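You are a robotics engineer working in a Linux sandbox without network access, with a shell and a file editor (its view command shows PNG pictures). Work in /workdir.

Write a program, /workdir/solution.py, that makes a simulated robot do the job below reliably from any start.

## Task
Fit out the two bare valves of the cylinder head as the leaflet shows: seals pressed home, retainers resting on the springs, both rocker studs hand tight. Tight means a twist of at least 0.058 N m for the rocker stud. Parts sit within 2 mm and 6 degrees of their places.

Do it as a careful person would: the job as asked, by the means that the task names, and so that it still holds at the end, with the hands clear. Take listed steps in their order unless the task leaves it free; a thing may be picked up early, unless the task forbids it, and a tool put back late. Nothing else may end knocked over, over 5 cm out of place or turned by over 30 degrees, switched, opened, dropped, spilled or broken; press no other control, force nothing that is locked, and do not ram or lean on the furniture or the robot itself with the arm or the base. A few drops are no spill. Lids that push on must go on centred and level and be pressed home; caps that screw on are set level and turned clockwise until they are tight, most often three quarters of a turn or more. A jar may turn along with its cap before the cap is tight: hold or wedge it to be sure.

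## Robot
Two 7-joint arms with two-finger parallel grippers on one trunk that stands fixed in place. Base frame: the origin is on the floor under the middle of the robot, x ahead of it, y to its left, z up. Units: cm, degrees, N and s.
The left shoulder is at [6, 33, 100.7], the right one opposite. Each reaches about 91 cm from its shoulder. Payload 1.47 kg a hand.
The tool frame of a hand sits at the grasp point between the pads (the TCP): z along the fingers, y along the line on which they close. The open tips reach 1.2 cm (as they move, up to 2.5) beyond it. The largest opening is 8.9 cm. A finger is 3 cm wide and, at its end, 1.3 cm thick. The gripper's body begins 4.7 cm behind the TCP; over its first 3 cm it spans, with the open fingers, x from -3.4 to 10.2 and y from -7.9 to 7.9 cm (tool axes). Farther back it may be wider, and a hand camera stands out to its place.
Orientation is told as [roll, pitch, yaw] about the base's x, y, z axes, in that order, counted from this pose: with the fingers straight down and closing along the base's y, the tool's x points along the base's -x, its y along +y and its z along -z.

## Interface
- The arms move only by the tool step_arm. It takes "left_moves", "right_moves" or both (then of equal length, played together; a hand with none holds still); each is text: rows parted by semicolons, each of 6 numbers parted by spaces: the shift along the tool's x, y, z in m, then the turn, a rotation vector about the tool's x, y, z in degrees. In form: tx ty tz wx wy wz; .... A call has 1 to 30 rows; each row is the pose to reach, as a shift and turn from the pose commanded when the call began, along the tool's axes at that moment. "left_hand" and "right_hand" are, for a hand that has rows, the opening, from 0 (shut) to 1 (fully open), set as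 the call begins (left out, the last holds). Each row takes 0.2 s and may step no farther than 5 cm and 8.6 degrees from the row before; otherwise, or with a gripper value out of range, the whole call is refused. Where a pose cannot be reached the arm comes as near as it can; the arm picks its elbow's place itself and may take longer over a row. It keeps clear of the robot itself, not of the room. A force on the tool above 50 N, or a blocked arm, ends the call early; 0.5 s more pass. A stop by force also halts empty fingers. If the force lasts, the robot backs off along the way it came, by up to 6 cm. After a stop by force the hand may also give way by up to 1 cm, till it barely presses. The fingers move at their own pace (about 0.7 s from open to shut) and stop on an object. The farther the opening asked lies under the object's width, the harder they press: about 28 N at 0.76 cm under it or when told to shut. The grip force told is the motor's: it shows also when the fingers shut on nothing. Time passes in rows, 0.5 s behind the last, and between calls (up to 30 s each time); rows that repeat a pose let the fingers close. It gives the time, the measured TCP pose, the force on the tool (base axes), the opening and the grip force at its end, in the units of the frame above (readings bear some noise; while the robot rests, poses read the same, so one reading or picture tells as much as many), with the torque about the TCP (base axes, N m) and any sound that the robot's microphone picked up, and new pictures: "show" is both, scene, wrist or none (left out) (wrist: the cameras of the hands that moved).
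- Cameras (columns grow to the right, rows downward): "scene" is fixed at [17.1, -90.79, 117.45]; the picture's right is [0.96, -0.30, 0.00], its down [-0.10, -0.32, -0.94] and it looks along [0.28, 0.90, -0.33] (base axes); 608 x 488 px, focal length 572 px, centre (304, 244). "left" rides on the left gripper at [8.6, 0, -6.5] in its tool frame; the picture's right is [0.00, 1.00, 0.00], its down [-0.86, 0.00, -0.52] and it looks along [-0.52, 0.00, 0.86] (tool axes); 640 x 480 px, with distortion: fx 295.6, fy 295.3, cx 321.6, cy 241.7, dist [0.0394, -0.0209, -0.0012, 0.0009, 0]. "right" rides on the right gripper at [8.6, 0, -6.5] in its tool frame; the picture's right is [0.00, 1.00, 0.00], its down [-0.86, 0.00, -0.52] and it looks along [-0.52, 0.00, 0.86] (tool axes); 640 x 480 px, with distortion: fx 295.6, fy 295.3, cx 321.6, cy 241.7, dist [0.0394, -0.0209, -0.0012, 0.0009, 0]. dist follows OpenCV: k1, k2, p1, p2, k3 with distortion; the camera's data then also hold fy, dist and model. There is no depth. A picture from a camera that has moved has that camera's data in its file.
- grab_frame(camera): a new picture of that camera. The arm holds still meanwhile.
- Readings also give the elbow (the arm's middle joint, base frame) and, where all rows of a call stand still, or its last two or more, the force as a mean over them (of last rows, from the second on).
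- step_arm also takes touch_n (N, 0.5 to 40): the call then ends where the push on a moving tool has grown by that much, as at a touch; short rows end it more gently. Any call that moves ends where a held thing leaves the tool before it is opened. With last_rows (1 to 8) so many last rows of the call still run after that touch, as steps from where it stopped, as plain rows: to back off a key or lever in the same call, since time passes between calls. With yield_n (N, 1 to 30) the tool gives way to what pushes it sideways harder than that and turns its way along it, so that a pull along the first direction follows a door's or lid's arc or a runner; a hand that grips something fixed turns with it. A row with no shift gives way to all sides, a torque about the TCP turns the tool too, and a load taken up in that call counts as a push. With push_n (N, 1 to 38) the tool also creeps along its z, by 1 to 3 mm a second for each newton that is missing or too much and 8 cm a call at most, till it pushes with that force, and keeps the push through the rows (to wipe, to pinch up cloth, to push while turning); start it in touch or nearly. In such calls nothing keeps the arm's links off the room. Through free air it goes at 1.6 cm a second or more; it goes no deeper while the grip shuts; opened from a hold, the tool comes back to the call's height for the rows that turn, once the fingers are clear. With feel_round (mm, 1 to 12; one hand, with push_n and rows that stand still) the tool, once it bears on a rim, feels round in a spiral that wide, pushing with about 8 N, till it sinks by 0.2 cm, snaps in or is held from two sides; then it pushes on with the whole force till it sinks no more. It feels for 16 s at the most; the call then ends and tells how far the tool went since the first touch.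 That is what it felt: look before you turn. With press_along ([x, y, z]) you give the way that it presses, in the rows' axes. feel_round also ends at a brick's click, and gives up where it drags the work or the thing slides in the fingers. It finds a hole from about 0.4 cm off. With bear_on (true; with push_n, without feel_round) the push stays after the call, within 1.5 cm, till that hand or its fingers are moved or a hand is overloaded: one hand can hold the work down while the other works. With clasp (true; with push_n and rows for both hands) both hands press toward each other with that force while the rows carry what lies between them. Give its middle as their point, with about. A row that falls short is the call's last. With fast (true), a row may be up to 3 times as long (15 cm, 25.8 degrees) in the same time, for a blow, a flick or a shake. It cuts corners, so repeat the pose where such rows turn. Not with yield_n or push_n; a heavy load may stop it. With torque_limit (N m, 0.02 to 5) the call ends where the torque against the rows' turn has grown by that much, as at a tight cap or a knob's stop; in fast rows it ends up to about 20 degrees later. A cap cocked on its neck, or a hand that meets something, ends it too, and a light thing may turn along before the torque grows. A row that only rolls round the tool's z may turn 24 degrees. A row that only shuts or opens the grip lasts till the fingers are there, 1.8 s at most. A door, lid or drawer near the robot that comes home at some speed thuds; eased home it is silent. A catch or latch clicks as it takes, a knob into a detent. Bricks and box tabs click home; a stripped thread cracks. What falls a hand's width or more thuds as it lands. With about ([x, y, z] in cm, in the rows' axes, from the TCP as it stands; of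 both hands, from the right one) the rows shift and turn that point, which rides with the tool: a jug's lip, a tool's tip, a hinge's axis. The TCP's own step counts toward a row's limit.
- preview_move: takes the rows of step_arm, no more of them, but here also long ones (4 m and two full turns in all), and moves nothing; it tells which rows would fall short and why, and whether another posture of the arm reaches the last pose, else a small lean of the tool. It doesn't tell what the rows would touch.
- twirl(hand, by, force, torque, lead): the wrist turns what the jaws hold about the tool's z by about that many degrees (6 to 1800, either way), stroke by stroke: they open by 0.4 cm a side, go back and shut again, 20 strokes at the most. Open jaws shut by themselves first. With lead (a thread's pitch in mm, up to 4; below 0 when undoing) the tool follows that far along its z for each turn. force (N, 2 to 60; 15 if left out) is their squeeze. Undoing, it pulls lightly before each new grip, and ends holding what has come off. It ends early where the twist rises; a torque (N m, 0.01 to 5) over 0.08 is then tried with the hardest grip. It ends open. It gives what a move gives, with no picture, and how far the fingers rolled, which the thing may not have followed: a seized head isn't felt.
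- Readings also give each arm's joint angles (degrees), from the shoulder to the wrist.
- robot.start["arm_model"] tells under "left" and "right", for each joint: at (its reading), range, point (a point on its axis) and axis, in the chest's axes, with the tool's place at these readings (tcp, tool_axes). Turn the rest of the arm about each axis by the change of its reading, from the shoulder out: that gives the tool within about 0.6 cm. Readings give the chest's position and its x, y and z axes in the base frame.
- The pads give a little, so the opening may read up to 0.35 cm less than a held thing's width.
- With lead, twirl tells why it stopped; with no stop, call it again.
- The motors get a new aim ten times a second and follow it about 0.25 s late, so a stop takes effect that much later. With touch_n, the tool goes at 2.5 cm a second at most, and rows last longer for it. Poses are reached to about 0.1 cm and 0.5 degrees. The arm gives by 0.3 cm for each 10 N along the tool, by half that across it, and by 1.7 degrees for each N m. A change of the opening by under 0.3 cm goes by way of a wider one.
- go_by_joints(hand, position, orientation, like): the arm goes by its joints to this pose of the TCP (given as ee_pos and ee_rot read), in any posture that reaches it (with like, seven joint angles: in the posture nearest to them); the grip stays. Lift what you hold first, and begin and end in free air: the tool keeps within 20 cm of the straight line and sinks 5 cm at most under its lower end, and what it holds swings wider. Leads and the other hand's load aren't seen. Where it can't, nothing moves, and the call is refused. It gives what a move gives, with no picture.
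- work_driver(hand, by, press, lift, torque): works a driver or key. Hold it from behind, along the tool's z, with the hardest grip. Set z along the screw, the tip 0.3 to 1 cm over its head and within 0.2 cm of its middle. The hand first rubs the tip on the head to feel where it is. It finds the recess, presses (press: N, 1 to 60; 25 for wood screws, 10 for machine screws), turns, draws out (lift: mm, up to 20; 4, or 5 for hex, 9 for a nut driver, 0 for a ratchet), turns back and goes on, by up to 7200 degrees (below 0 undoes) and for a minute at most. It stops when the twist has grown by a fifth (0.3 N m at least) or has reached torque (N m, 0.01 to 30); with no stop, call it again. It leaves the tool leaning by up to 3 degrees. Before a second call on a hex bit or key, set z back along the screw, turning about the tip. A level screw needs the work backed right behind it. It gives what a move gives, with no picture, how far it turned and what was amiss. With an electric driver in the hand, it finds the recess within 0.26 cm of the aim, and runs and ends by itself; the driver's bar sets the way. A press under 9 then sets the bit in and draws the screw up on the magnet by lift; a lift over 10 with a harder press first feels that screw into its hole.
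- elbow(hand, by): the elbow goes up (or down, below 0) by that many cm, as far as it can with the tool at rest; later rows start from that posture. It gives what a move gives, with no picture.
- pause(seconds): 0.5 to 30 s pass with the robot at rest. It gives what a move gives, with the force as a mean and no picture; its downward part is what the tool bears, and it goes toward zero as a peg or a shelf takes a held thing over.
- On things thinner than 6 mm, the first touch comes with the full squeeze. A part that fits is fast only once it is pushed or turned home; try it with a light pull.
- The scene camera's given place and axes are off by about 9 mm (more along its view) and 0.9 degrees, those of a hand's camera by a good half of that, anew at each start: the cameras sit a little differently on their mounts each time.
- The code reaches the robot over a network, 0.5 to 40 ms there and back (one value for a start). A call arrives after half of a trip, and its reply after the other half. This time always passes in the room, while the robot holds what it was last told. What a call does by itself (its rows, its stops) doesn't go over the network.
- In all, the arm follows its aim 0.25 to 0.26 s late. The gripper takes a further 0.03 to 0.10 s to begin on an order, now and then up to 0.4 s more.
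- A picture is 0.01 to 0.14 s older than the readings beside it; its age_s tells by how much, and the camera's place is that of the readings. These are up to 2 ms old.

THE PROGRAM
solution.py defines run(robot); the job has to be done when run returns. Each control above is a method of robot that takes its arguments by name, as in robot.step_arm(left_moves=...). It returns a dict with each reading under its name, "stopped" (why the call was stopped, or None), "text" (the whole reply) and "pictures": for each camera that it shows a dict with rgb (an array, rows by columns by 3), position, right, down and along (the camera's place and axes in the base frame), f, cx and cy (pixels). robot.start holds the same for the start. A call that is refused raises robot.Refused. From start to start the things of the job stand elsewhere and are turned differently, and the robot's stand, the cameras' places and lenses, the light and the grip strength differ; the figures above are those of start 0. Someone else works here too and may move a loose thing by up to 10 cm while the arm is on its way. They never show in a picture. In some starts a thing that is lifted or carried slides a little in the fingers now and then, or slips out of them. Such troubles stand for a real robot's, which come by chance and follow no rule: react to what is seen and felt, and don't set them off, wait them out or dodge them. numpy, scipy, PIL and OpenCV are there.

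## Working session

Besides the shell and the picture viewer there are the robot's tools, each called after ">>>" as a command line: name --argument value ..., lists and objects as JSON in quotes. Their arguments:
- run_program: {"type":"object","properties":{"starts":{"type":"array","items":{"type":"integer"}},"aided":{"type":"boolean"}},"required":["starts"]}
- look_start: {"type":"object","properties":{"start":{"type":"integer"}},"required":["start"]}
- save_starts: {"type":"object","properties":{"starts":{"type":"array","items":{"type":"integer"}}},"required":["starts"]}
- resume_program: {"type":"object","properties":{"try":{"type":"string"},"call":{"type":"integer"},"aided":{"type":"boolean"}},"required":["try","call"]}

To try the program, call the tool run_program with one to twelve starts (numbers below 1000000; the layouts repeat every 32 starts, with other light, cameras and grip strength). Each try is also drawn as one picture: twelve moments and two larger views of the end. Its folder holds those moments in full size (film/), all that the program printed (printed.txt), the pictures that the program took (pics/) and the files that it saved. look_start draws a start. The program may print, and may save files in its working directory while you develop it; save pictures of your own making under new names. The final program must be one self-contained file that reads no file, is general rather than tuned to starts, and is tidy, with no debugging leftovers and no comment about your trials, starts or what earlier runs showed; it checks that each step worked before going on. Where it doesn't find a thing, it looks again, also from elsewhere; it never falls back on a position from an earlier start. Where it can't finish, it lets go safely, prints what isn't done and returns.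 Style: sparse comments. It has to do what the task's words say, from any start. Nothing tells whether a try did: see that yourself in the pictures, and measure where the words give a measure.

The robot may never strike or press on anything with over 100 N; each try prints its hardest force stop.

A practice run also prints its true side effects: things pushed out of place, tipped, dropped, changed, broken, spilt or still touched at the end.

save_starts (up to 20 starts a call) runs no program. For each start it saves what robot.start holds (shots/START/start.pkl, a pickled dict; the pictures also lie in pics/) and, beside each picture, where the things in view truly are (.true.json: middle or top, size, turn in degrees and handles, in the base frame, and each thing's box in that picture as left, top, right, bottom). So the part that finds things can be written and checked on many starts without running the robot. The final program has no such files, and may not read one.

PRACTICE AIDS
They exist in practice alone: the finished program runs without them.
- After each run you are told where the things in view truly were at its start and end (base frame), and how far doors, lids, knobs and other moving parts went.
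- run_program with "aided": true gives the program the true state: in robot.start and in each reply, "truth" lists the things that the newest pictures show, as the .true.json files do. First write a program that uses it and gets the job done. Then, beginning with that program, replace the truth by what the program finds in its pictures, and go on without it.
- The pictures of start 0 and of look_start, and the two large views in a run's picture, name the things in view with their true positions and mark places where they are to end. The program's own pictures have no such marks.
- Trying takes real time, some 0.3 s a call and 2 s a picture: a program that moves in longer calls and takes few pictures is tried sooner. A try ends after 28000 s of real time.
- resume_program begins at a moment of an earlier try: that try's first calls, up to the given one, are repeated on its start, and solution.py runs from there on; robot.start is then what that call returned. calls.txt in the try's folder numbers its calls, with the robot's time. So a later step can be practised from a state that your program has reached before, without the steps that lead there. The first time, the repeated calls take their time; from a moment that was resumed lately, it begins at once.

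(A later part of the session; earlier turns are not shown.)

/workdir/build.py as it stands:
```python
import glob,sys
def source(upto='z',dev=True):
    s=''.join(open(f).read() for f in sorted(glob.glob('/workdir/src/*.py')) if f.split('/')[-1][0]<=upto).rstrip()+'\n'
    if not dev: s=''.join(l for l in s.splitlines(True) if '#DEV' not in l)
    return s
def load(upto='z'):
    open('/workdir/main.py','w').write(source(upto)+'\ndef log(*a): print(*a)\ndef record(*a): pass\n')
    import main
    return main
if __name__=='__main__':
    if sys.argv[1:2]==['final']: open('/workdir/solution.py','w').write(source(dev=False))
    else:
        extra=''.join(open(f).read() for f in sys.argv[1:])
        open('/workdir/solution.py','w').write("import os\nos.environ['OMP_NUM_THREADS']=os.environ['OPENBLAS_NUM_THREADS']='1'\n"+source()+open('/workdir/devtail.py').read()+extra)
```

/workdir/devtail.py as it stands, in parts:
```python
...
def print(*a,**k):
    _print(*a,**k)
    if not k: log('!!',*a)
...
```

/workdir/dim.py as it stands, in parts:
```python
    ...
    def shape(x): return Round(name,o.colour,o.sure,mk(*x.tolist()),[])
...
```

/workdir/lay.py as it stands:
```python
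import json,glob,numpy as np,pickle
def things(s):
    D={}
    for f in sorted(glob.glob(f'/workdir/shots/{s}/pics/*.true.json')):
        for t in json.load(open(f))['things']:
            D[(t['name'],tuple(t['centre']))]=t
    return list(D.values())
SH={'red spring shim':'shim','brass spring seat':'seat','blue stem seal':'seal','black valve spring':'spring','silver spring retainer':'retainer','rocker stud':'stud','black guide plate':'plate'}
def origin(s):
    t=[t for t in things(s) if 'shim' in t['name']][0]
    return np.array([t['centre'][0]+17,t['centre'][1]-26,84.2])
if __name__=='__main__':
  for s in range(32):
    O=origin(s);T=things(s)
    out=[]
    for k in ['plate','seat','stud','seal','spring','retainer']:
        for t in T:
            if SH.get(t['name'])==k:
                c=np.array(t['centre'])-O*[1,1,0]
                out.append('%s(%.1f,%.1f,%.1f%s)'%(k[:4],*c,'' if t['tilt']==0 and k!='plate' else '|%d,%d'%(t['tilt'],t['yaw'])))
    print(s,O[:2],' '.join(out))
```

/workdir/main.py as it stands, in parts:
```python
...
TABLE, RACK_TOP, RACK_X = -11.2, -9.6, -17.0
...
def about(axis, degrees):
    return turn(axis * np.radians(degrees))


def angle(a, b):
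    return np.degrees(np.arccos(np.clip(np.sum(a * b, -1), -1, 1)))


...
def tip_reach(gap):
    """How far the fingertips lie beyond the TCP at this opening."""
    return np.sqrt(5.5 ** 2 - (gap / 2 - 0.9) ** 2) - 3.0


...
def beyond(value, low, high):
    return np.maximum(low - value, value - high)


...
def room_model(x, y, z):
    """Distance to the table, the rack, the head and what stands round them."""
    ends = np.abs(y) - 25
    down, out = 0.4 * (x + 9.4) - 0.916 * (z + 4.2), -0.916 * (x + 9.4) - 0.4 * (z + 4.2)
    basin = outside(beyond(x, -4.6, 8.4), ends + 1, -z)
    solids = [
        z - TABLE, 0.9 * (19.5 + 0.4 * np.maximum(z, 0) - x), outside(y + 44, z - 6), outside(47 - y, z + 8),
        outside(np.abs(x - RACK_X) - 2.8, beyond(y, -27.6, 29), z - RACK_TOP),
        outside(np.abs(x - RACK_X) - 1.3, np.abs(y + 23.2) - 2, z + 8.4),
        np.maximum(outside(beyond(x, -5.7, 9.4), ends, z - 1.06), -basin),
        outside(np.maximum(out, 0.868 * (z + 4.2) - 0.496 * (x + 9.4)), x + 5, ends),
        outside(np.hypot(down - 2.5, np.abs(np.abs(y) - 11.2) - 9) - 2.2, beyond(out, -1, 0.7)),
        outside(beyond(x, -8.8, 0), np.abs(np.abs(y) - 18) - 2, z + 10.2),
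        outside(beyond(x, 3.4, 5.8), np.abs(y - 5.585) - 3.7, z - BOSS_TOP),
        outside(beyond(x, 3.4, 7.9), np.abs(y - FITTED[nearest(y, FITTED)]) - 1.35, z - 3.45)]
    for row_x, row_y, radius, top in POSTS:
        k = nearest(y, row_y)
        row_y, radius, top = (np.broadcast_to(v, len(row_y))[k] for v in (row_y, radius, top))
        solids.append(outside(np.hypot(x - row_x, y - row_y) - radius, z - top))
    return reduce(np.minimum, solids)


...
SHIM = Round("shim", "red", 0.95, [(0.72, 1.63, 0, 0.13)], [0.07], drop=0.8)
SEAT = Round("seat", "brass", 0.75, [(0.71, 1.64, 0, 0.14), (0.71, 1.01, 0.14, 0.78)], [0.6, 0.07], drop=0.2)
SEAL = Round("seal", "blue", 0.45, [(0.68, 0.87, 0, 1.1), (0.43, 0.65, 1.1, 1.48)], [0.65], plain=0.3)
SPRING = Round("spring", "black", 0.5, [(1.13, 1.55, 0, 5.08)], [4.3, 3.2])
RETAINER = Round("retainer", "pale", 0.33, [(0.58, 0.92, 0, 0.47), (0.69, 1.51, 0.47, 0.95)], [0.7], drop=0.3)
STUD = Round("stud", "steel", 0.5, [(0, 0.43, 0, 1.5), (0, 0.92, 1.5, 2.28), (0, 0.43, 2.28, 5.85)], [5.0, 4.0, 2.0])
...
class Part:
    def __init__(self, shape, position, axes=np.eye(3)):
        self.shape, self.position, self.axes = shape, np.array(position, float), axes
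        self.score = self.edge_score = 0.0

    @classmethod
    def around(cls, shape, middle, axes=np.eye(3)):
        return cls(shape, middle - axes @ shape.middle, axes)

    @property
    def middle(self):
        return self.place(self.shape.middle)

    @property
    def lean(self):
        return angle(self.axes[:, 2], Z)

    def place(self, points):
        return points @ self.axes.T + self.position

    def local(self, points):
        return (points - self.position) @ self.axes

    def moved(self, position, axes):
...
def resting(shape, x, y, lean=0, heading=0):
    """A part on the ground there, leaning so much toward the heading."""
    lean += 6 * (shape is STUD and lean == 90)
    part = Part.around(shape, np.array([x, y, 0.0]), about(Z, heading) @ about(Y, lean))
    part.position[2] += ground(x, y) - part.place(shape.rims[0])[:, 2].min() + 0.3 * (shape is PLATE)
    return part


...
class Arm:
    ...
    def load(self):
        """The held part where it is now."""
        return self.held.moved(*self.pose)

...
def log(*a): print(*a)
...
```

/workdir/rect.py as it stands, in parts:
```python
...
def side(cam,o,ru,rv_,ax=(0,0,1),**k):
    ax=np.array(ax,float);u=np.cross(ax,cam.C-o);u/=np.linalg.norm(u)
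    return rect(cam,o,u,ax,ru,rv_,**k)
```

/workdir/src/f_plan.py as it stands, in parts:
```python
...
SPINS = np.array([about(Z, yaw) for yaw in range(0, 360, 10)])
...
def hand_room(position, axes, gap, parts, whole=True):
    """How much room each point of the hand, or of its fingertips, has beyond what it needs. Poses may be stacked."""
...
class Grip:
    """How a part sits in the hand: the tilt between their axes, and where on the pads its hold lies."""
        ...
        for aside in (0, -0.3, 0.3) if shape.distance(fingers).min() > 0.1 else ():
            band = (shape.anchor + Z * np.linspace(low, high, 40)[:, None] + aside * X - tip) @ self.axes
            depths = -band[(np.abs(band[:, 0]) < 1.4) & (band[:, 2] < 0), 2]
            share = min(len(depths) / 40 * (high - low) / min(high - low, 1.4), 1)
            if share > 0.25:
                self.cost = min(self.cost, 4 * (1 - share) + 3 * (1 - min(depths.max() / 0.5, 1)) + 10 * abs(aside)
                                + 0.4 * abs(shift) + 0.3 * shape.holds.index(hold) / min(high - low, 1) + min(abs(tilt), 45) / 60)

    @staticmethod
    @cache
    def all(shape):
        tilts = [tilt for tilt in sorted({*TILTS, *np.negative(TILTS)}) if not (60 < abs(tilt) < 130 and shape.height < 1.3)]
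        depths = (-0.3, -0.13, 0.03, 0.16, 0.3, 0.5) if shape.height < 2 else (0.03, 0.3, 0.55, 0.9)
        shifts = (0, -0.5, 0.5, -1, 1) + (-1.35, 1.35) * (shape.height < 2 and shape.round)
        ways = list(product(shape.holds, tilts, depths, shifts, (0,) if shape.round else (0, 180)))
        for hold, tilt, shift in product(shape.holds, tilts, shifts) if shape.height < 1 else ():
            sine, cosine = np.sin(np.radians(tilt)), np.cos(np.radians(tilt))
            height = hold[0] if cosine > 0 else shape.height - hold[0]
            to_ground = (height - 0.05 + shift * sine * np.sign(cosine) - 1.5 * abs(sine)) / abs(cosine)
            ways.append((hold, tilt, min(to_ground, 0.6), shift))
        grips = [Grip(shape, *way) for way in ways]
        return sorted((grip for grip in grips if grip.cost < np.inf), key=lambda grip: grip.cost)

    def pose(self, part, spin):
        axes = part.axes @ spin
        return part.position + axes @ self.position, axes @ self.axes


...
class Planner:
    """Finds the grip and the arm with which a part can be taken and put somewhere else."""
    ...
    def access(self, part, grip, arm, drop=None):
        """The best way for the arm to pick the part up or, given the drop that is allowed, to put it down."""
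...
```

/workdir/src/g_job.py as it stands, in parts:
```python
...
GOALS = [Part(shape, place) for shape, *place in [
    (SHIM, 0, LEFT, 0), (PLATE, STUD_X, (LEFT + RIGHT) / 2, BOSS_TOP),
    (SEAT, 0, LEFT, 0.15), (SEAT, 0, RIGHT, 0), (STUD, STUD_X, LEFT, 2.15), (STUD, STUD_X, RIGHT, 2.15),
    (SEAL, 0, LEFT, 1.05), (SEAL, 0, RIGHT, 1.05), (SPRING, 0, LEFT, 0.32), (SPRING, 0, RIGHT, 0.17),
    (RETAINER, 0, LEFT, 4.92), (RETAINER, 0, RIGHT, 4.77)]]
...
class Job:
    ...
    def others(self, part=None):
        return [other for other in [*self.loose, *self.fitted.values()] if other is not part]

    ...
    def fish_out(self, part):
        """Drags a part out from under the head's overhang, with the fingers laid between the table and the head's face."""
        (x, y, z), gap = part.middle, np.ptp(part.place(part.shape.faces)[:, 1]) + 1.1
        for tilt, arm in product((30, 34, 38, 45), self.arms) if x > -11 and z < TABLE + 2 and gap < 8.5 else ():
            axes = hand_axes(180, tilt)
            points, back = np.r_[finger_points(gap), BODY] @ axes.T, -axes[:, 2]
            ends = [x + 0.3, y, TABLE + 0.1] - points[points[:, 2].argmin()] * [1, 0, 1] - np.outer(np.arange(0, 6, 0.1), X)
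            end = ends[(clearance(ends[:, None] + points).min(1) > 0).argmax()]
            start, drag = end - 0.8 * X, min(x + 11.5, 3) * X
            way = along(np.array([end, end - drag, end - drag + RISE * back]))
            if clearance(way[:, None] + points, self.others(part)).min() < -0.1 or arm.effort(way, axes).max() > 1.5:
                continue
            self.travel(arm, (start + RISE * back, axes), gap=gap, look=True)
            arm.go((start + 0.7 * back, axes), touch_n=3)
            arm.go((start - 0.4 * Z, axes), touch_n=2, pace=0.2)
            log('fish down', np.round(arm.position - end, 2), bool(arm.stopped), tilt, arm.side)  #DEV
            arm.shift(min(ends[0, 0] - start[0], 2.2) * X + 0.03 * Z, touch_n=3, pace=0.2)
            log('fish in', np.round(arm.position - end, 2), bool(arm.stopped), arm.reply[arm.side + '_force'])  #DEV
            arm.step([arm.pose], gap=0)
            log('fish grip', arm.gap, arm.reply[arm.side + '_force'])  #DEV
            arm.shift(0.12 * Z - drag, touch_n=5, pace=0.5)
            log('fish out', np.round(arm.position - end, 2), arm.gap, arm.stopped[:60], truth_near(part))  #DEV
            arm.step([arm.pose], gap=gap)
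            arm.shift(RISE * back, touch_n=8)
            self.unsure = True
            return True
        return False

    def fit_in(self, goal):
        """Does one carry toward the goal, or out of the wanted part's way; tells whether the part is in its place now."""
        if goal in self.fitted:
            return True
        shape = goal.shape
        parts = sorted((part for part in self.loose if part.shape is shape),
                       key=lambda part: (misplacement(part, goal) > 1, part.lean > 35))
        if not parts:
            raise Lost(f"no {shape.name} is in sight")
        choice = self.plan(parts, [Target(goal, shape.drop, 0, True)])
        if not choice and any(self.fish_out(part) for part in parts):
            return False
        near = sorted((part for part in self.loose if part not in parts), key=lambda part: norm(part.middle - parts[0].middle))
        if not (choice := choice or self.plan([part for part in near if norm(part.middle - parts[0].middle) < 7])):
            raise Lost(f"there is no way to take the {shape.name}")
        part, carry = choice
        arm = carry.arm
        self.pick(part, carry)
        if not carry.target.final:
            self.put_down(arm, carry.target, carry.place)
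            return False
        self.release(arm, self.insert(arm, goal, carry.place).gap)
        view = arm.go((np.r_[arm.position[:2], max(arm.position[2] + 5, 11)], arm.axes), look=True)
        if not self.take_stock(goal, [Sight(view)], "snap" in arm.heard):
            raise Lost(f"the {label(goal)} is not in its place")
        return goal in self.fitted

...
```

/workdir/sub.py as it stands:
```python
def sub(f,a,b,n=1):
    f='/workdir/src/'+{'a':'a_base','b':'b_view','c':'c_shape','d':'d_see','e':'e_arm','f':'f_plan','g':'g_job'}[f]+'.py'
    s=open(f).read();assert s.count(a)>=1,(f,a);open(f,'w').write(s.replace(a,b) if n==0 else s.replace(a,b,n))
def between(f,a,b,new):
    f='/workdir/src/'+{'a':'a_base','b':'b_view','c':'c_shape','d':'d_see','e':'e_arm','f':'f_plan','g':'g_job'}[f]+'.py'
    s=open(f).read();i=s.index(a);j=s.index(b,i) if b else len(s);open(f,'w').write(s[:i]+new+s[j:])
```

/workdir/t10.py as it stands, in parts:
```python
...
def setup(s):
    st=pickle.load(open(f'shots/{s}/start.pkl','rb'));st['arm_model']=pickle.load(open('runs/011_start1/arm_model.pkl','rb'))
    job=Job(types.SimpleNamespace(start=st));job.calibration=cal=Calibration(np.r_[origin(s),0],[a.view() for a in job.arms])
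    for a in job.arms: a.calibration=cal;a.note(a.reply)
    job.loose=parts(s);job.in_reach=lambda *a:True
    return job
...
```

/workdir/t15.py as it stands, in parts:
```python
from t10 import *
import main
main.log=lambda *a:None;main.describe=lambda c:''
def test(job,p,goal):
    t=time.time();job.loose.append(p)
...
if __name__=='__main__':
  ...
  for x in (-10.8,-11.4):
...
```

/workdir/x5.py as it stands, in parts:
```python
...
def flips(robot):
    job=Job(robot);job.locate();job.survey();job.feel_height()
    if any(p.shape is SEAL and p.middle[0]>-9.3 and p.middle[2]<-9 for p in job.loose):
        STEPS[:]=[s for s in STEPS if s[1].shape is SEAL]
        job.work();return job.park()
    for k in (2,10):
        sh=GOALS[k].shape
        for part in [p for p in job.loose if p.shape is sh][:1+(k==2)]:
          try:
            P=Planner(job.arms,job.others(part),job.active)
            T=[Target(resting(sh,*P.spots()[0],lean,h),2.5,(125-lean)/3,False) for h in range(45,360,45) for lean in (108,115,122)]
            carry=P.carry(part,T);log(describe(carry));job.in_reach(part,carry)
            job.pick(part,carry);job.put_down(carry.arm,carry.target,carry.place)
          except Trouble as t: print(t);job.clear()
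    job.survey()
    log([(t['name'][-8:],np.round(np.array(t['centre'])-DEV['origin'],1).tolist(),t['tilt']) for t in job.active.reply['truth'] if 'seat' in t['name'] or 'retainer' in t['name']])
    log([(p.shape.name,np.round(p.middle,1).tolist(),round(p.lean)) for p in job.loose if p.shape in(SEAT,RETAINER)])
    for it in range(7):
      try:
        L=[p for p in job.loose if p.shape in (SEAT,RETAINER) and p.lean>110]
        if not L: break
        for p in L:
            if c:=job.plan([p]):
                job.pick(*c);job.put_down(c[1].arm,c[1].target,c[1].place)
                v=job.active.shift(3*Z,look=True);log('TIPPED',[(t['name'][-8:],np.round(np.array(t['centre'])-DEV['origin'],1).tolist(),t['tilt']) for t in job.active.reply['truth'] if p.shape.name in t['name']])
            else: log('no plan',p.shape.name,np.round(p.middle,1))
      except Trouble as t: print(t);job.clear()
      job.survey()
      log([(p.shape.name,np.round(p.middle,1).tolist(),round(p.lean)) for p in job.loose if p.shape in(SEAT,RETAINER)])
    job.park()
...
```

```bash
cd /workdir && cat t10.py | head -40; python3 - <<'E'
from sub import *
sub('c',"down, out = 0.4 * (x + 9.4) - 0.916 * (z + 4.2), -0.916 * (x + 9.4) - 0.4 * (z + 4.2)","down, out = 0.46 * (x + 9.75) - 0.888 * (z + 4.4), -0.888 * (x + 9.75) - 0.46 * (z + 4.4)")
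sub('c',"0.868 * (z + 4.2) - 0.496 * (x + 9.4))","0.868 * (z + 4.4) - 0.496 * (x + 9.75))")
sub('c',"- 2.2, beyond(out, -1, 0.7))","- 2.2, beyond(out, -1, 0.4))")
sub('f','''    @staticmethod
    @cache
    def all(shape):''','''    @classmethod
    def endwise(cls, shape, depth, shift):
        """A grip on the two ends of a part that lies on its side."""
        grip = cls.__new__(cls)
        grip.tilt, grip.width, grip.axes, grip.cost = 90, shape.height, about(X, 90), 3 + abs(shift) - depth
        grip.position = shape.middle + grip.axes @ [shift, 0, depth - tip_reach(shape.height)]
        return grip

    @staticmethod
    @cache
    def all(shape):''')
sub('f','''        grips = [Grip(shape, *way) for way in ways]
''','''        grips = [Grip(shape, *way) for way in ways]
        grips += [Grip.endwise(shape, *way) for way in product((0.3, 0.6), shifts) if shape.height > 1.3]
''')
E
cat > t21.py <<'E'
from t15 import *
job=setup(15);job.loose=[p for p in job.loose if p.shape in (RETAINER,)]
for x in (-12.5,-11,-9.8):
    for sh,g in((SPRING,8),(STUD,4),(SEAL,6)):
        test(job,resting(sh,x,-11.3,90,90),GOALS[g])
for x,y in ((-23,20),(-12.4,12),(-11,12),(-9.3,14),(-2.7,11.4),(2.3,11.3),(6.5,-1),(0,0)):
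    test(job,resting(SHIM,x,y),GOALS[0])
    test(job,resting(RETAINER,x,y),GOALS[10])
    test(job,resting(SEAT,x,y),GOALS[2])
E
python3 t21.py 2>&1 | cut -c1-140
```

```text
import os
os.environ['OMP_NUM_THREADS']=os.environ['OPENBLAS_NUM_THREADS']='1'
from main import *
from lay import things,origin,SH
import pickle,sys,time,types
SHP=dict(shim=SHIM,plate=PLATE,seat=SEAT,stud=STUD,seal=SEAL,spring=SPRING,retainer=RETAINER)
def parts(s):
    if os.path.exists(f'v/det{s}.pkl') and len(d:=pickle.load(open(f'v/det{s}.pkl','rb')))==12:
        return [Part(SHP[n.split()[-1]],a,b) for n,a,b in d]
    out=[]
    for t in things(s):
        if t['name'] in SH:
            sh=SHP[SH[t['name']]];c=np.array(t['centre'])-origin(s)
            if sh is PLATE: ax=about(Z,t['yaw']+90);out.append(Part(sh,c-ax@[1.1,0,.6],ax));continue
            h=0 if t['tilt']>50 and c[0]>-17 else 180 if t['tilt']>50 else 90
            if s==26 and sh is SEAL: h=20
            if sh.height<1 and t['tilt']: h=-90 if min(PEGS,key=lambda y:abs(y-c[1]))>c[1] else 90
            out.append(Part.around(sh,c+[0,0,.03],about(Z,h)@about(Y,t['tilt'])))
    return out
def desc(c):
    g=c.grip;tilt=g.tilt;tip=g.position+g.axes[:,2]*tip_reach(g.width)
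    a=g.pose(c.part,c.pick.spin);b=g.pose(c.target.part,c.place.spin)
    return '%s%s b%d e%.1f/%.1f c%.1f(%.1f,%.1f,%.1f) t%d'%(c.part.shape.name[:4],c.arm.side[0].upper(),tilt,tip[2],tip[0],c.cost,g.cost,c.pick.cost,c.place.cost,angle(a[1][:,2],-Z))
def setup(s):
    st=pickle.load(open(f'shots/{s}/start.pkl','rb'));st['arm_model']=pickle.load(open('runs/011_start1/arm_model.pkl','rb'))
    job=Job(types.SimpleNamespace(start=st));job.calibration=cal=Calibration(np.r_[origin(s),0],[a.view() for a in job.arms])
    for a in job.arms: a.calibration=cal;a.note(a.reply)
    job.loose=parts(s);job.in_reach=lambda *a:True
    return job
if __name__=='__main__':
  import main;main.log=lambda *a:None;main.describe=lambda c:''
  for s in map(int,sys.argv[1:]):
    job=setup(s);out=[];t0=time.time()
    for goal in GOALS:
        sh=goal.shape
        for k in range(5):
            t1=time.time()
            try: p,c=job.plan(goal)
            except Lost as e:
                p=[p for p in job.loose if p.shape is sh][0];out.append('NONE %s %s l%d'%(sh.name,np.round(p.middle,1),p.lean));job.loose.remove(p);break
spring [-12.5 -11.3  -9.7] l90 None 24s
stud [-12.5 -11.3 -10.4] l96 None 10s
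seal [-12.5 -11.3 -10.3] l90 None 45s
spring [-11.  -11.3  -9.7] l90 None 21s
stud [-11.  -11.3 -10.4] l96 None 13s
seal [-11.  -11.3 -10.3] l90 None 42s
spring [ -9.8 -11.3  -9.7] l90 None 15s
stud [ -9.8 -11.3 -10.4] l96 None 13s
seal [ -9.8 -11.3 -10.3] l90 None 46s
shim [-23.   20.  -11.1] l0 shimR b0 e0.0/0.0 c8.0(3.8,0.8,0.6) t0 6s
retainer [-23.   20.  -10.7] l0 retaR b0 e0.4/0.0 c0.8(0.0,0.4,0.1) t0 0s
seat [-23.   20.  -10.8] l0 seatR b0 e0.3/0.0 c2.6(1.1,0.5,0.7) t0 1s
shim [-12.4  12.  -11.1] l0 shimR b-12 e0.4/1.3 c15.4(6.0,1.7,0.5) t11 5s
retainer [-12.4  12.  -10.7] l0 retaR b0 e0.4/0.0 c2.0(0.0,1.6,0.1) t0 1s
seat [-12.4  12.  -10.8] l0 seatR b0 e0.3/0.0 c3.8(1.1,1.7,0.7) t0 1s
shim [-11.   12.  -11.1] l0 None 1s
retainer [-11.   12.  -10.7] l0 retaR b-6 e0.3/-0.5 c2.4(0.3,1.6,0.2) t6 2s
seat [-11.   12.  -10.8] l0 seatR b0 e0.3/-1.4 c4.2(1.7,1.8,0.5) t0 1s
shim [ -9.3  14.  -11.1] l0 None 1s
retainer [ -9.3  14.  -10.7] l0 retaR b52 e1.4/-0.7 c6.9(2.3,2.9,1.4) t52 1s
seat [ -9.3  14.  -10.8] l0 seatL b45 e1.4/-0.6 c14.9(8.0,2.7,1.3) t45->l0 2s
shim [-2.7 11.4  0.1] l0 None 1s
retainer [-2.7 11.4  0.5] l0 retaR b58 e1.6/-1.1 c7.8(2.7,2.7,1.7) t58 1s
seat [-2.7 11.4  0.4] l0 seatL b52 e1.6/-1.0 c12.0(5.2,2.3,1.6) t52->l0 2s
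shim [ 2.3 11.3  0.1] l0 None 1s
retainer [ 2.3 11.3  0.5] l0 None 1s
seat [ 2.3 11.3  0.4] l0 None 1s
shim [ 6.5 -1.   0.1] l0 None 1s
retainer [ 6.5 -1.   0.5] l0 None 1s
seat [ 6.5 -1.   0.4] l0 None 1s
shim [0.  0.  0.1] l0 shimR b0 e0.0/0.0 c8.4(3.8,1.2,0.6) t0 3s
retainer [0.  0.  0.5] l0 retaL b0 e0.4/0.0 c1.1(0.0,0.8,0.0) t0 0s
seat [0.  0.  0.4] l0 seatL b0 e0.3/0.5 c2.8(1.3,0.7,0.5) t0 0s
```

```bash
cd /workdir && cat > t22.py <<'E'
from t15 import *
job=setup(15);job.loose=[p for p in job.loose if p.shape in (RETAINER,)]
p=resting(SPRING,-12.5,-11.3,90,90)
P=Planner(job.arms,job.others(),None)
for g in Grip.all(SPRING):
    if g.width>5:
        pos,ax=g.pose(p,SPINS)
        ok=angle(ax[...,2],-Z)<60
        print(np.round(g.position,1),round(g.cost,1),[(int(angle(a[:,2],-Z)*np.sign(a[0,2])),round(float(hand_room(q,a,g.width+.7,[]).min()),1)) for q,a in zip(pos[ok],ax[ok])],[P.access(p,g,a) is not None for a in job.arms])
E
python3 t22.py | cut -c1-250 | head -4
```

```text
(no output)
```

```bash
cd /workdir && sed -i 's/^from main import \*/import build;build.load()\nfrom main import */' t10.py && python3 t22.py | cut -c1-250 | head -3; python3 t21.py 2>&1 | cut -c1-140 | head -18
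```

```text
[0.  1.6 2.5] 2.4 [(50, -1.4), (40, -0.2), (30, 0.1), (20, 0.0), (10, 0.2), (0, 0.2), (-10, -0.9), (-19, -2.1), (-29, -3.3), (-40, -4.9), (-49, -6.4)] [True, False]
[0.  1.9 2.5] 2.7 [(50, -1.4), (40, -0.1), (30, -0.1), (20, 0.1), (10, 0.1), (0, 0.2), (-10, -0.9), (-19, -2.2), (-29, -3.4), (-40, -5.0), (-49, -6.2)] [True, False]
[-0.5  1.6  2.5] 2.9 [(50, -1.4), (40, 0.2), (30, 0.4), (20, 0.5), (10, 0.6), (0, 0.1), (-10, -1.2), (-19, -2.6), (-29, -3.7), (-40, -5.3), (-49, -6.8)] [True, True]
spring [-12.5 -11.3  -9.7] l90 spriL b90 e2.5/0.0 c8.8(2.4,1.2,0.3) t10->l90 39s
stud [-12.5 -11.3 -10.4] l96 studL b90 e2.9/-1.0 c12.3(3.7,1.4,0.4) t11->l96 20s
seal [-12.5 -11.3 -10.3] l90 sealL b90 e0.7/0.0 c11.5(2.4,1.5,0.2) t0->l90 12s
spring [-11.  -11.3  -9.7] l90 spriL b90 e2.5/0.0 c8.9(2.4,1.2,0.3) t20->l90 25s
stud [-11.  -11.3 -10.4] l96 None 10s
seal [-11.  -11.3 -10.3] l90 sealL b90 e0.7/0.5 c12.1(3.2,1.4,0.1) t10->l90 12s
spring [ -9.8 -11.3  -9.7] l90 spriL b90 e2.5/0.0 c9.3(2.7,1.4,0.2) t29->l90 33s
stud [ -9.8 -11.3 -10.4] l96 None 9s
seal [ -9.8 -11.3 -10.3] l90 sealL b90 e0.7/-0.5 c13.2(3.2,2.4,0.1) t30->l90 10s
shim [-23.   20.  -11.1] l0 shimR b0 e0.0/0.0 c8.0(3.8,0.8,0.6) t0 5s
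retainer [-23.   20.  -10.7] l0 retaR b0 e0.4/0.0 c0.8(0.0,0.4,0.1) t0 0s
seat [-23.   20.  -10.8] l0 seatR b0 e0.3/0.0 c2.6(1.1,0.5,0.7) t0 1s
shim [-12.4  12.  -11.1] l0 shimR b-6 e0.2/1.0 c19.1(8.3,1.9,0.6) t6->l0 4s
retainer [-12.4  12.  -10.7] l0 retaR b0 e0.4/0.0 c2.1(0.0,1.7,0.1) t0 1s
seat [-12.4  12.  -10.8] l0 seatR b0 e0.3/0.0 c3.8(1.1,1.8,0.7) t0 0s
shim [-11.   12.  -11.1] l0 None 1s
retainer [-11.   12.  -10.7] l0 retaR b-18 e0.6/0.6 c3.0(0.5,2.0,0.2) t18 2s
seat [-11.   12.  -10.8] l0 seatR b0 e0.3/-1.4 c4.3(1.7,1.8,0.5) t0 0s
```

```bash
cd /workdir && cat > sl.py <<'E'
import pickle,sys,glob,numpy as np
for d in sorted(sum([glob.glob('runs/'+a) for a in sys.argv[1:]],[])):
    try: lines=open(d+'/dev.txt').read().splitlines()
    except FileNotFoundError: continue
    S=[(int(l.split()[0]),l.split('the ')[1].split(' slipped')[0]) for l in lines if 'slipped' in l]
    if not S: continue
    L=[]
    with open(d+'/log.pkl','rb') as f:
        try:
            while True: L.append(pickle.load(f))
        except EOFError: pass
    o=np.array([float(v) for v in [l for l in lines if 'survey' in l][0].split('] [')[1].split(']')[0].split()])
    for n,name in S:
        k=n-1
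        while k>0 and 'left the tool' not in str(L[k][3].get('stopped')) and k>n-4: k-=1
        if 'left the tool' not in str(L[k][3].get('stopped')): k=n-1
        side='left' if 'left_moves' in L[k][2] else 'right'
        p=np.array(L[k][3][side+'_ee_pos'])-o
        seen={}
        for m in range(n+2,min(n+16,len(L))):
            T=[t for t in L[m][3].get('truth',[]) if t['name'].endswith(name)]
            if len(T)>=len(seen): seen=T
        print(d[5:],n,name,np.round(p),[(np.round(np.array(t['centre'])-o,1).tolist(),t['tilt']) for t in seen])
E
python3 sl.py '02[0-8]_*' | cut -c1-170
```

```text
020_start14 28 shim [-0.  8.  8.] [([-1.5, -0.1, 0.1], 180)]
020_start8 53 guide plate [6. 6. 9.] [([6.7, 7.2, 2.3], 91)]
022_start105 67 seat [-17.  21.   0.] [([-17.3, 22.9, -8.4], 32), ([0.0, 8.0, 0.5], 0)]
022_start105 68 part [-17.  21.   1.] []
022_start109 143 stud [2. 1. 9.] []
022_start109 144 part [3. 2. 9.] []
022_start113 143 stud [2. 1. 7.] [([4.6, 3.3, 5.1], 0), ([4.6, 8.1, 5.1], 0)]
023_start100 105 stud [-10. -30.   2.] [([-21.6, -17.3, -8.1], 0), ([-9.2, -29.2, -8.1], 0)]
023_start100 603 seal [-23.  17.  -2.] [([-21.8, -10.8, -10.3], 0), ([-27.1, 21.4, -10.3], 0)]
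023_start159 690 spring [-24. -12.   1.] [([-10.7, 8.2, -9.7], 90), ([-35.1, -37.8, -82.6], 90)]
026_start42 61 retainer [-22. -14.  -1.] [([-23.2, -16.5, -10.6], 180), ([-17.6, -11.9, -9.0], 0)]
026_start42 107 retainer [-23. -17.  -2.] [([-23.2, -16.6, -10.6], 180), ([-17.6, -11.9, -9.0], 0)]
026_start5 44 seal [-13.   1.  -7.] [([-8.5, 0.4, -10.4], 0), ([-0.0, 8.0, 1.9], 0)]
027_start122 94 stud [-25. -15.   2.] [([-25.1, -14.8, -8.2], 0), ([-12.2, 0.5, -8.2], 0)]
027_start122 436 spring [-1.  6. 15.] [([0.1, 7.8, 2.9], 0), ([-11.9, 17.4, -8.7], 180)]
027_start138 119 seat [-17.  21.   0.] [([-12.9, 19.7, -9.9], 33), ([0.0, 8.0, 0.6], 0)]
027_start152 45 guide plate [-16. -24.   0.] [([-11.6, -21.4, -10.6], 0)]
027_start152 447 spring [-22. -16.   1.] [([-22.4, 10.2, -8.7], 0), ([-21.6, -16.9, -8.7], 0)]
028_start143 429 spring [-12. -15.   1.] [([0.1, 8.0, 2.8], 0), ([-12.4, -11.3, -9.7], 90)]
028_start151 355 retainer [-17.  -5.   0.] [([-17.5, -3.2, -8.8], 25), ([-17.0, -9.6, -8.4], 0)]
028_start158 455 retainer [-18. -10.  -0.] [([0.0, 7.9, 5.2], 0), ([-19.5, -5.8, -9.2], 0)]
```

```bash
cd /workdir && python3 - <<'E'
from sub import *
sub('g',"if x > -11 and z < TABLE + 2 and gap < 8.5 else ():","if x > -11.7 and z < TABLE + 2 and gap < 8.5 else ():")
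sub('g',"min(x + 11.5, 3) * X","min(x + 12.4, 3) * X")
sub('g',"if not choice and any(self.fish_out(part) for part in parts):","if (not choice or choice[1].grip.cost > 6) and any(self.fish_out(part) for part in parts):")
E
sed -i 's/if any(p.shape is SEAL and p.middle\[0\]>-9.3 and p.middle\[2\]<-9 for p in job.loose):/if 0:/' x5.py; python3 build.py x5.py
```

```text
(no output)
```

>>> run_program --starts '[161,170,182]' --aided true

```text
start 161: the program ran to its end; ended at 244 s after 64 calls; force stops 0; side effects: none; picture: runs/029_start161/film.png
truly, at the start (base frame, cm): brass spring seat middle [33.5, 27.2, 76.0], turned 90.0 degrees; black valve spring middle [24.8, -6.5, 75.5], turned -36.0 degrees; silver spring retainer middle [33.5, 1.1, 75.8], turned 90.0 degrees; brass spring seat middle [33.5, 22.6, 76.0], turned 90.0 degrees; black valve spring middle [40.6, 33.7, 75.5], turned 78.0 degrees; silver spring retainer middle [33.6, -9.9, 75.1], turned 99.0 degrees; red spring shim middle [33.5, 32.0, 75.7], turned 90.0 degrees; black guide plate middle [34.3, -17.2, 76.4], turned -90.0 degrees; blue stem seal middle [39.0, -1.9, 73.7], turned 42.0 degrees; rocker stud middle [37.4, 17.6, 75.9], turned -65.0 degrees; blue stem seal middle [26.8, -13.8, 73.7], turned -54.0 degrees; rocker stud middle [39.2, -17.3, 75.9], turned 2.0 degrees; white mailer right inner wall middle [37.5, 61.6, 73.1], turned to -0.0 degrees (shut 90.0, open 0.0); white mailer right wall top middle [37.5, 65.0, 73.1], turned to -0.0 degrees (shut 90.0, open 0.0); green stem seal box middle [52.5, 57.5, 73.9], turned -95.0 degrees; white mailer right outer wall middle [37.5, 68.5, 73.1], turned to -0.0 degrees (shut 90.0, open 0.0)
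truly, at the end (base frame, cm): brass spring seat middle [33.5, 27.2, 76.0], turned 90.0 degrees; black valve spring middle [24.8, -6.5, 75.5], turned -36.0 degrees; silver spring retainer middle [33.5, 1.1, 75.8], turned 90.0 degrees; brass spring seat middle [33.5, 22.6, 76.0], turned 90.0 degrees; black valve spring middle [40.6, 33.7, 75.5], turned 78.0 degrees; silver spring retainer middle [33.8, -6.8, 75.1], turned 90.0 degrees; red spring shim middle [33.5, 32.0, 75.7], turned 90.0 degrees; black guide plate middle [34.3, -17.2, 76.4], turned -90.0 degrees; blue stem seal middle [39.0, -1.9, 73.7], turned 42.0 degrees; rocker stud middle [37.4, 17.6, 75.9], turned -65.0 degrees; blue stem seal middle [26.8, -13.8, 73.7], turned -54.0 degrees; rocker stud middle [39.2, -17.3, 75.9], turned 2.0 degrees; black cover nut middle [45.7, -62.3, 82.7], turned -90.0 degrees; black cover nut middle [49.2, -62.3, 82.7], turned -90.0 degrees; gold pump cover middle [47.5, -58.0, 81.4], turned -90.0 degrees; black cover nut middle [47.5, -53.4, 82.7], turned -90.0 degrees
truly, parts that move: white mailer right inner wall turns from 90 (shut) to 0 (open) degrees: -0 at the start, -0 to -0 on the way, -0 at the end; white mailer right wall top turns from 90 (shut) to 0 (open) degrees: -0 at the start, -0 to -0 on the way, -0 at the end; white mailer right outer wall turns from 90 (shut) to 0 (open) degrees: -0 at the start, -0 to -0 on the way, -0 at the end; white mailer right back ear turns from 90 (shut) to 0 (open) degrees: 0 at the start, 0 to 0 on the way, 0 at the end; white mailer right front ear turns from 90 (shut) to 0 (open) degrees: -0 at the start, -0 to -0 on the way, -0 at the end
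the right arm was held up: out of reach
the right arm was held up: out of reach
the fingers missed the retainer

start 170: the program ran to its end; ended at 593 s after 181 calls; force stops 0; side effects: head seat on the floor; picture: runs/029_start170/film.png
truly, at the start (base frame, cm): brass spring seat middle [53.5, 7.2, 76.0], turned 90.0 degrees; black valve spring middle [46.9, -24.0, 75.5], turned -159.0 degrees; silver spring retainer middle [53.5, -18.9, 75.8], turned 90.0 degrees; brass spring seat middle [53.5, 2.6, 76.0], turned 90.0 degrees; black valve spring middle [44.4, -16.1, 75.5], turned 104.0 degrees; silver spring retainer middle [53.1, -25.4, 75.1], turned 92.0 degrees; red spring shim middle [53.5, 12.0, 75.7], turned 90.0 degrees; black guide plate middle [54.3, -37.2, 76.4], turned -90.0 degrees; blue stem seal middle [46.2, 14.9, 73.7], turned -176.0 degrees; rocker stud middle [48.6, -32.9, 75.9], turned -103.0 degrees; blue stem seal middle [57.7, -23.7, 73.7], turned 171.0 degrees; rocker stud middle [59.0, -16.8, 75.9], turned -18.0 degrees
truly, at the end (base frame, cm): brass spring seat middle [35.6, -5.7, 0.4], turned -142.0 degrees; black valve spring middle [46.9, -24.0, 75.5], turned -159.0 degrees; silver spring retainer middle [45.2, -4.7, 73.5], turned 29.0 degrees; brass spring seat middle [45.1, 2.8, 73.4], turned 36.0 degrees; black valve spring middle [44.4, -16.1, 75.5], turned 104.0 degrees; silver spring retainer middle [53.1, -25.4, 75.1], turned 92.0 degrees; red spring shim middle [53.5, 12.0, 75.7], turned 90.0 degrees; black guide plate middle [54.3, -37.2, 76.4], turned -90.0 degrees; blue stem seal middle [46.2, 14.9, 73.7], turned -176.0 degrees; rocker stud middle [48.6, -32.9, 75.9], turned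 -103.0 degrees; blue stem seal middle [57.7, -23.7, 73.7], turned 171.0 degrees; rocker stud middle [59.0, -16.8, 75.9], turned -18.0 degrees; black cover nut middle [67.5, -73.4, 82.7], turned -90.0 degrees; black cover nut middle [65.8, -82.3, 82.7], turned -90.0 degrees; gold pump cover middle [67.5, -77.9, 81.4], turned -90.0 degrees; blue gear housing middle [67.5, -77.9, 79.2], turned -90.0 degrees
truly, parts that move: white mailer left front ear turns from 90 (shut) to 0 (open) degrees: -0 at the start, -0 to -0 on the way, -0 at the end; white mailer front wall turns from 90 (shut) to 0 (open) degrees: 0 at the start, 0 to 0 on the way, 0 at the end; white mailer left outer wall turns from 90 (shut) to 0 (open) degrees: -0 at the start, -0 to -0 on the way, -0 at the end; white mailer right front ear turns from 90 (shut) to 0 (open) degrees: -0 at the start, -0 to -0 on the way, -0 at the end; white mailer right inner wall turns from 90 (shut) to 0 (open) degrees: -0 at the start, -0 to -0 on the way, -0 at the end; white mailer right wall top turns from 90 (shut) to 0 (open) degrees: -0 at the start, -0 to -0 on the way, -0 at the end
the seat slipped from the fingers
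the fingers missed the retainer

start 182: the program ran to its end; ended at 1041 s after 315 calls; force stops 0; side effects: none; picture: runs/029_start182/film.png
truly, at the start (base frame, cm): brass spring seat middle [33.5, 22.2, 76.0], turned 90.0 degrees; black valve spring middle [28.8, 3.7, 75.5], turned -3.0 degrees; silver spring retainer middle [33.5, -3.9, 75.8], turned 90.0 degrees; brass spring seat middle [33.5, 17.6, 76.0], turned 90.0 degrees; black valve spring middle [24.2, 2.0, 75.5], turned -174.0 degrees; silver spring retainer middle [33.1, -10.9, 75.1], turned 87.0 degrees; red spring shim middle [33.5, 27.0, 75.7], turned 90.0 degrees; black guide plate middle [34.3, -22.2, 76.4], turned -90.0 degrees; blue stem seal middle [38.6, 11.2, 73.7], turned 168.0 degrees; rocker stud middle [28.2, 13.3, 75.9], turned 169.0 degrees; blue stem seal middle [37.8, 34.3, 73.7], turned -112.0 degrees; rocker stud middle [30.9, -30.5, 75.9], turned -120.0 degrees; valve gear leaflet middle [79.1, 0.4, 98.3], turned -89.0 degrees; white mailer right inner wall middle [37.5, 56.6, 73.1], turned to -0.0 degrees (shut 90.0, open 0.0); green stem seal box middle [52.5, 52.5, 73.9], turned -95.0 degrees; white mailer right wall top middle [37.5, 60.0, 73.1], turned to -0.0 degrees (shut 90.0, open 0.0)
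truly, at the end (base frame, cm): brass spring seat middle [33.5, 22.2, 76.0], turned 90.0 degrees; black valve spring middle [28.9, 3.1, 75.5], turned -2.0 degrees; silver spring retainer middle [57.9, 57.1, 73.5], turned -140.0 degrees; brass spring seat middle [26.4, -20.4, 73.4], turned 13.0 degrees; black valve spring middle [24.2, 1.8, 75.5], turned -174.0 degrees; silver spring retainer middle [33.1, -10.9, 75.1], turned 87.0 degrees; red spring shim middle [33.5, 27.0, 75.7], turned 90.0 degrees; black guide plate middle [34.3, -22.2, 76.4], turned -90.0 degrees; blue stem seal middle [38.6, 11.2, 73.7], turned 168.0 degrees; rocker stud middle [28.0, 12.3, 73.8], turned -179.0 degrees; blue stem seal middle [37.8, 34.3, 73.7], turned -112.0 degrees; rocker stud middle [30.9, -30.5, 75.9], turned -120.0 degrees; black cover nut middle [45.7, -67.3, 82.7], turned -90.0 degrees; black cover nut middle [49.2, -67.3, 82.7], turned -90.0 degrees; black cover nut middle [47.5, -58.4, 82.7], turned -90.0 degrees; gold pump cover middle [47.5, -63.0, 81.4], turned -90.0 degrees
truly, parts that move: white mailer right inner wall turns from 90 (shut) to 0 (open) degrees: -0 at the start, -0 to -0 on the way, -0 at the end; white mailer right wall top turns from 90 (shut) to 0 (open) degrees: -0 at the start, -0 to -0 on the way, -0 at the end; white mailer right outer wall turns from 90 (shut) to 0 (open) degrees: -0 at the start, -0 to -0 on the way, -0 at the end; white mailer right back ear turns from 90 (shut) to 0 (open) degrees: 0 at the start, 0 to 0 on the way, 0 at the end; white mailer right front ear turns from 90 (shut) to 0 (open) degrees: -0 at the start, -0 to -0 on the way, -0 at the end
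the left arm was held up: out of reach
the retainer slipped from the fingers
the left arm was held up: stopped in row 16 (left hand): the arm was blocked (forearm on something outside); the commanded pose is now the measured one
the left arm was held up: out of reach
the left arm was held up: out of reach
the left arm was held up: out of reach
the left arm was held up: out of reach
the left arm was held up: out of reach
the left arm was held up: out of reach
the left arm was held up: out of reach
the left arm was held up: out of reach
the left arm was held up: out of reach
the left arm was held up: out of reach
the left arm was held up: out of reach
the left arm was held up: out of reach
the left arm was held up: out of reach
the left arm was held up: out of reach
the left arm was held up: out of reach
the left arm was held up: out of reach
the left arm was held up: out of reach
the left arm was held up: out of reach
the retainer is not where it was
the left arm was held up: out of reach
the left arm was held up: out of reach
the left arm was held up: out of reach
the left arm was held up: out of reach
the left arm was held up: out of reach
the left arm was held up: out of reach
the left arm was held up: out of reach
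the left arm was held up: out of reach
the left arm was held up: out of reach
the left arm was held up: out of reach
the left arm was held up: out of reach
the left arm was held up: out of reach
the left arm was held up: out of reach
the left arm was held up: out of reach
the left arm was held up: out of reach
the left arm was held up: out of reach
Traceback (most recent call last):
  File "solution.py", line 1791, in run
    try: (DEV.get('main') or _run)(r)
         ~~~~~~~~~~~~~~~~~~~~~~~~~^^^
  File "solution.py", line 1825, in flips
    job.park()
    ~~~~~~~~^^
  File "solution.py", line 1245, in park
    arm.go(*arm.over(arm.pose, arm.parked(), self.others(), arm.held))
    ~~~~~~^^^^^^^^^^^^^^^^^^^^^^^^^^^^^^^^^^^^^^^^^^^^^^^^^^^^^^^^^^^^
  File "solution.py", line 856, in go
    raise Trouble(f"the {self.side} arm was held up: {self.stopped or 'out of reach'}")
<run_path>.Trouble: the left arm was held up: out of reach
```

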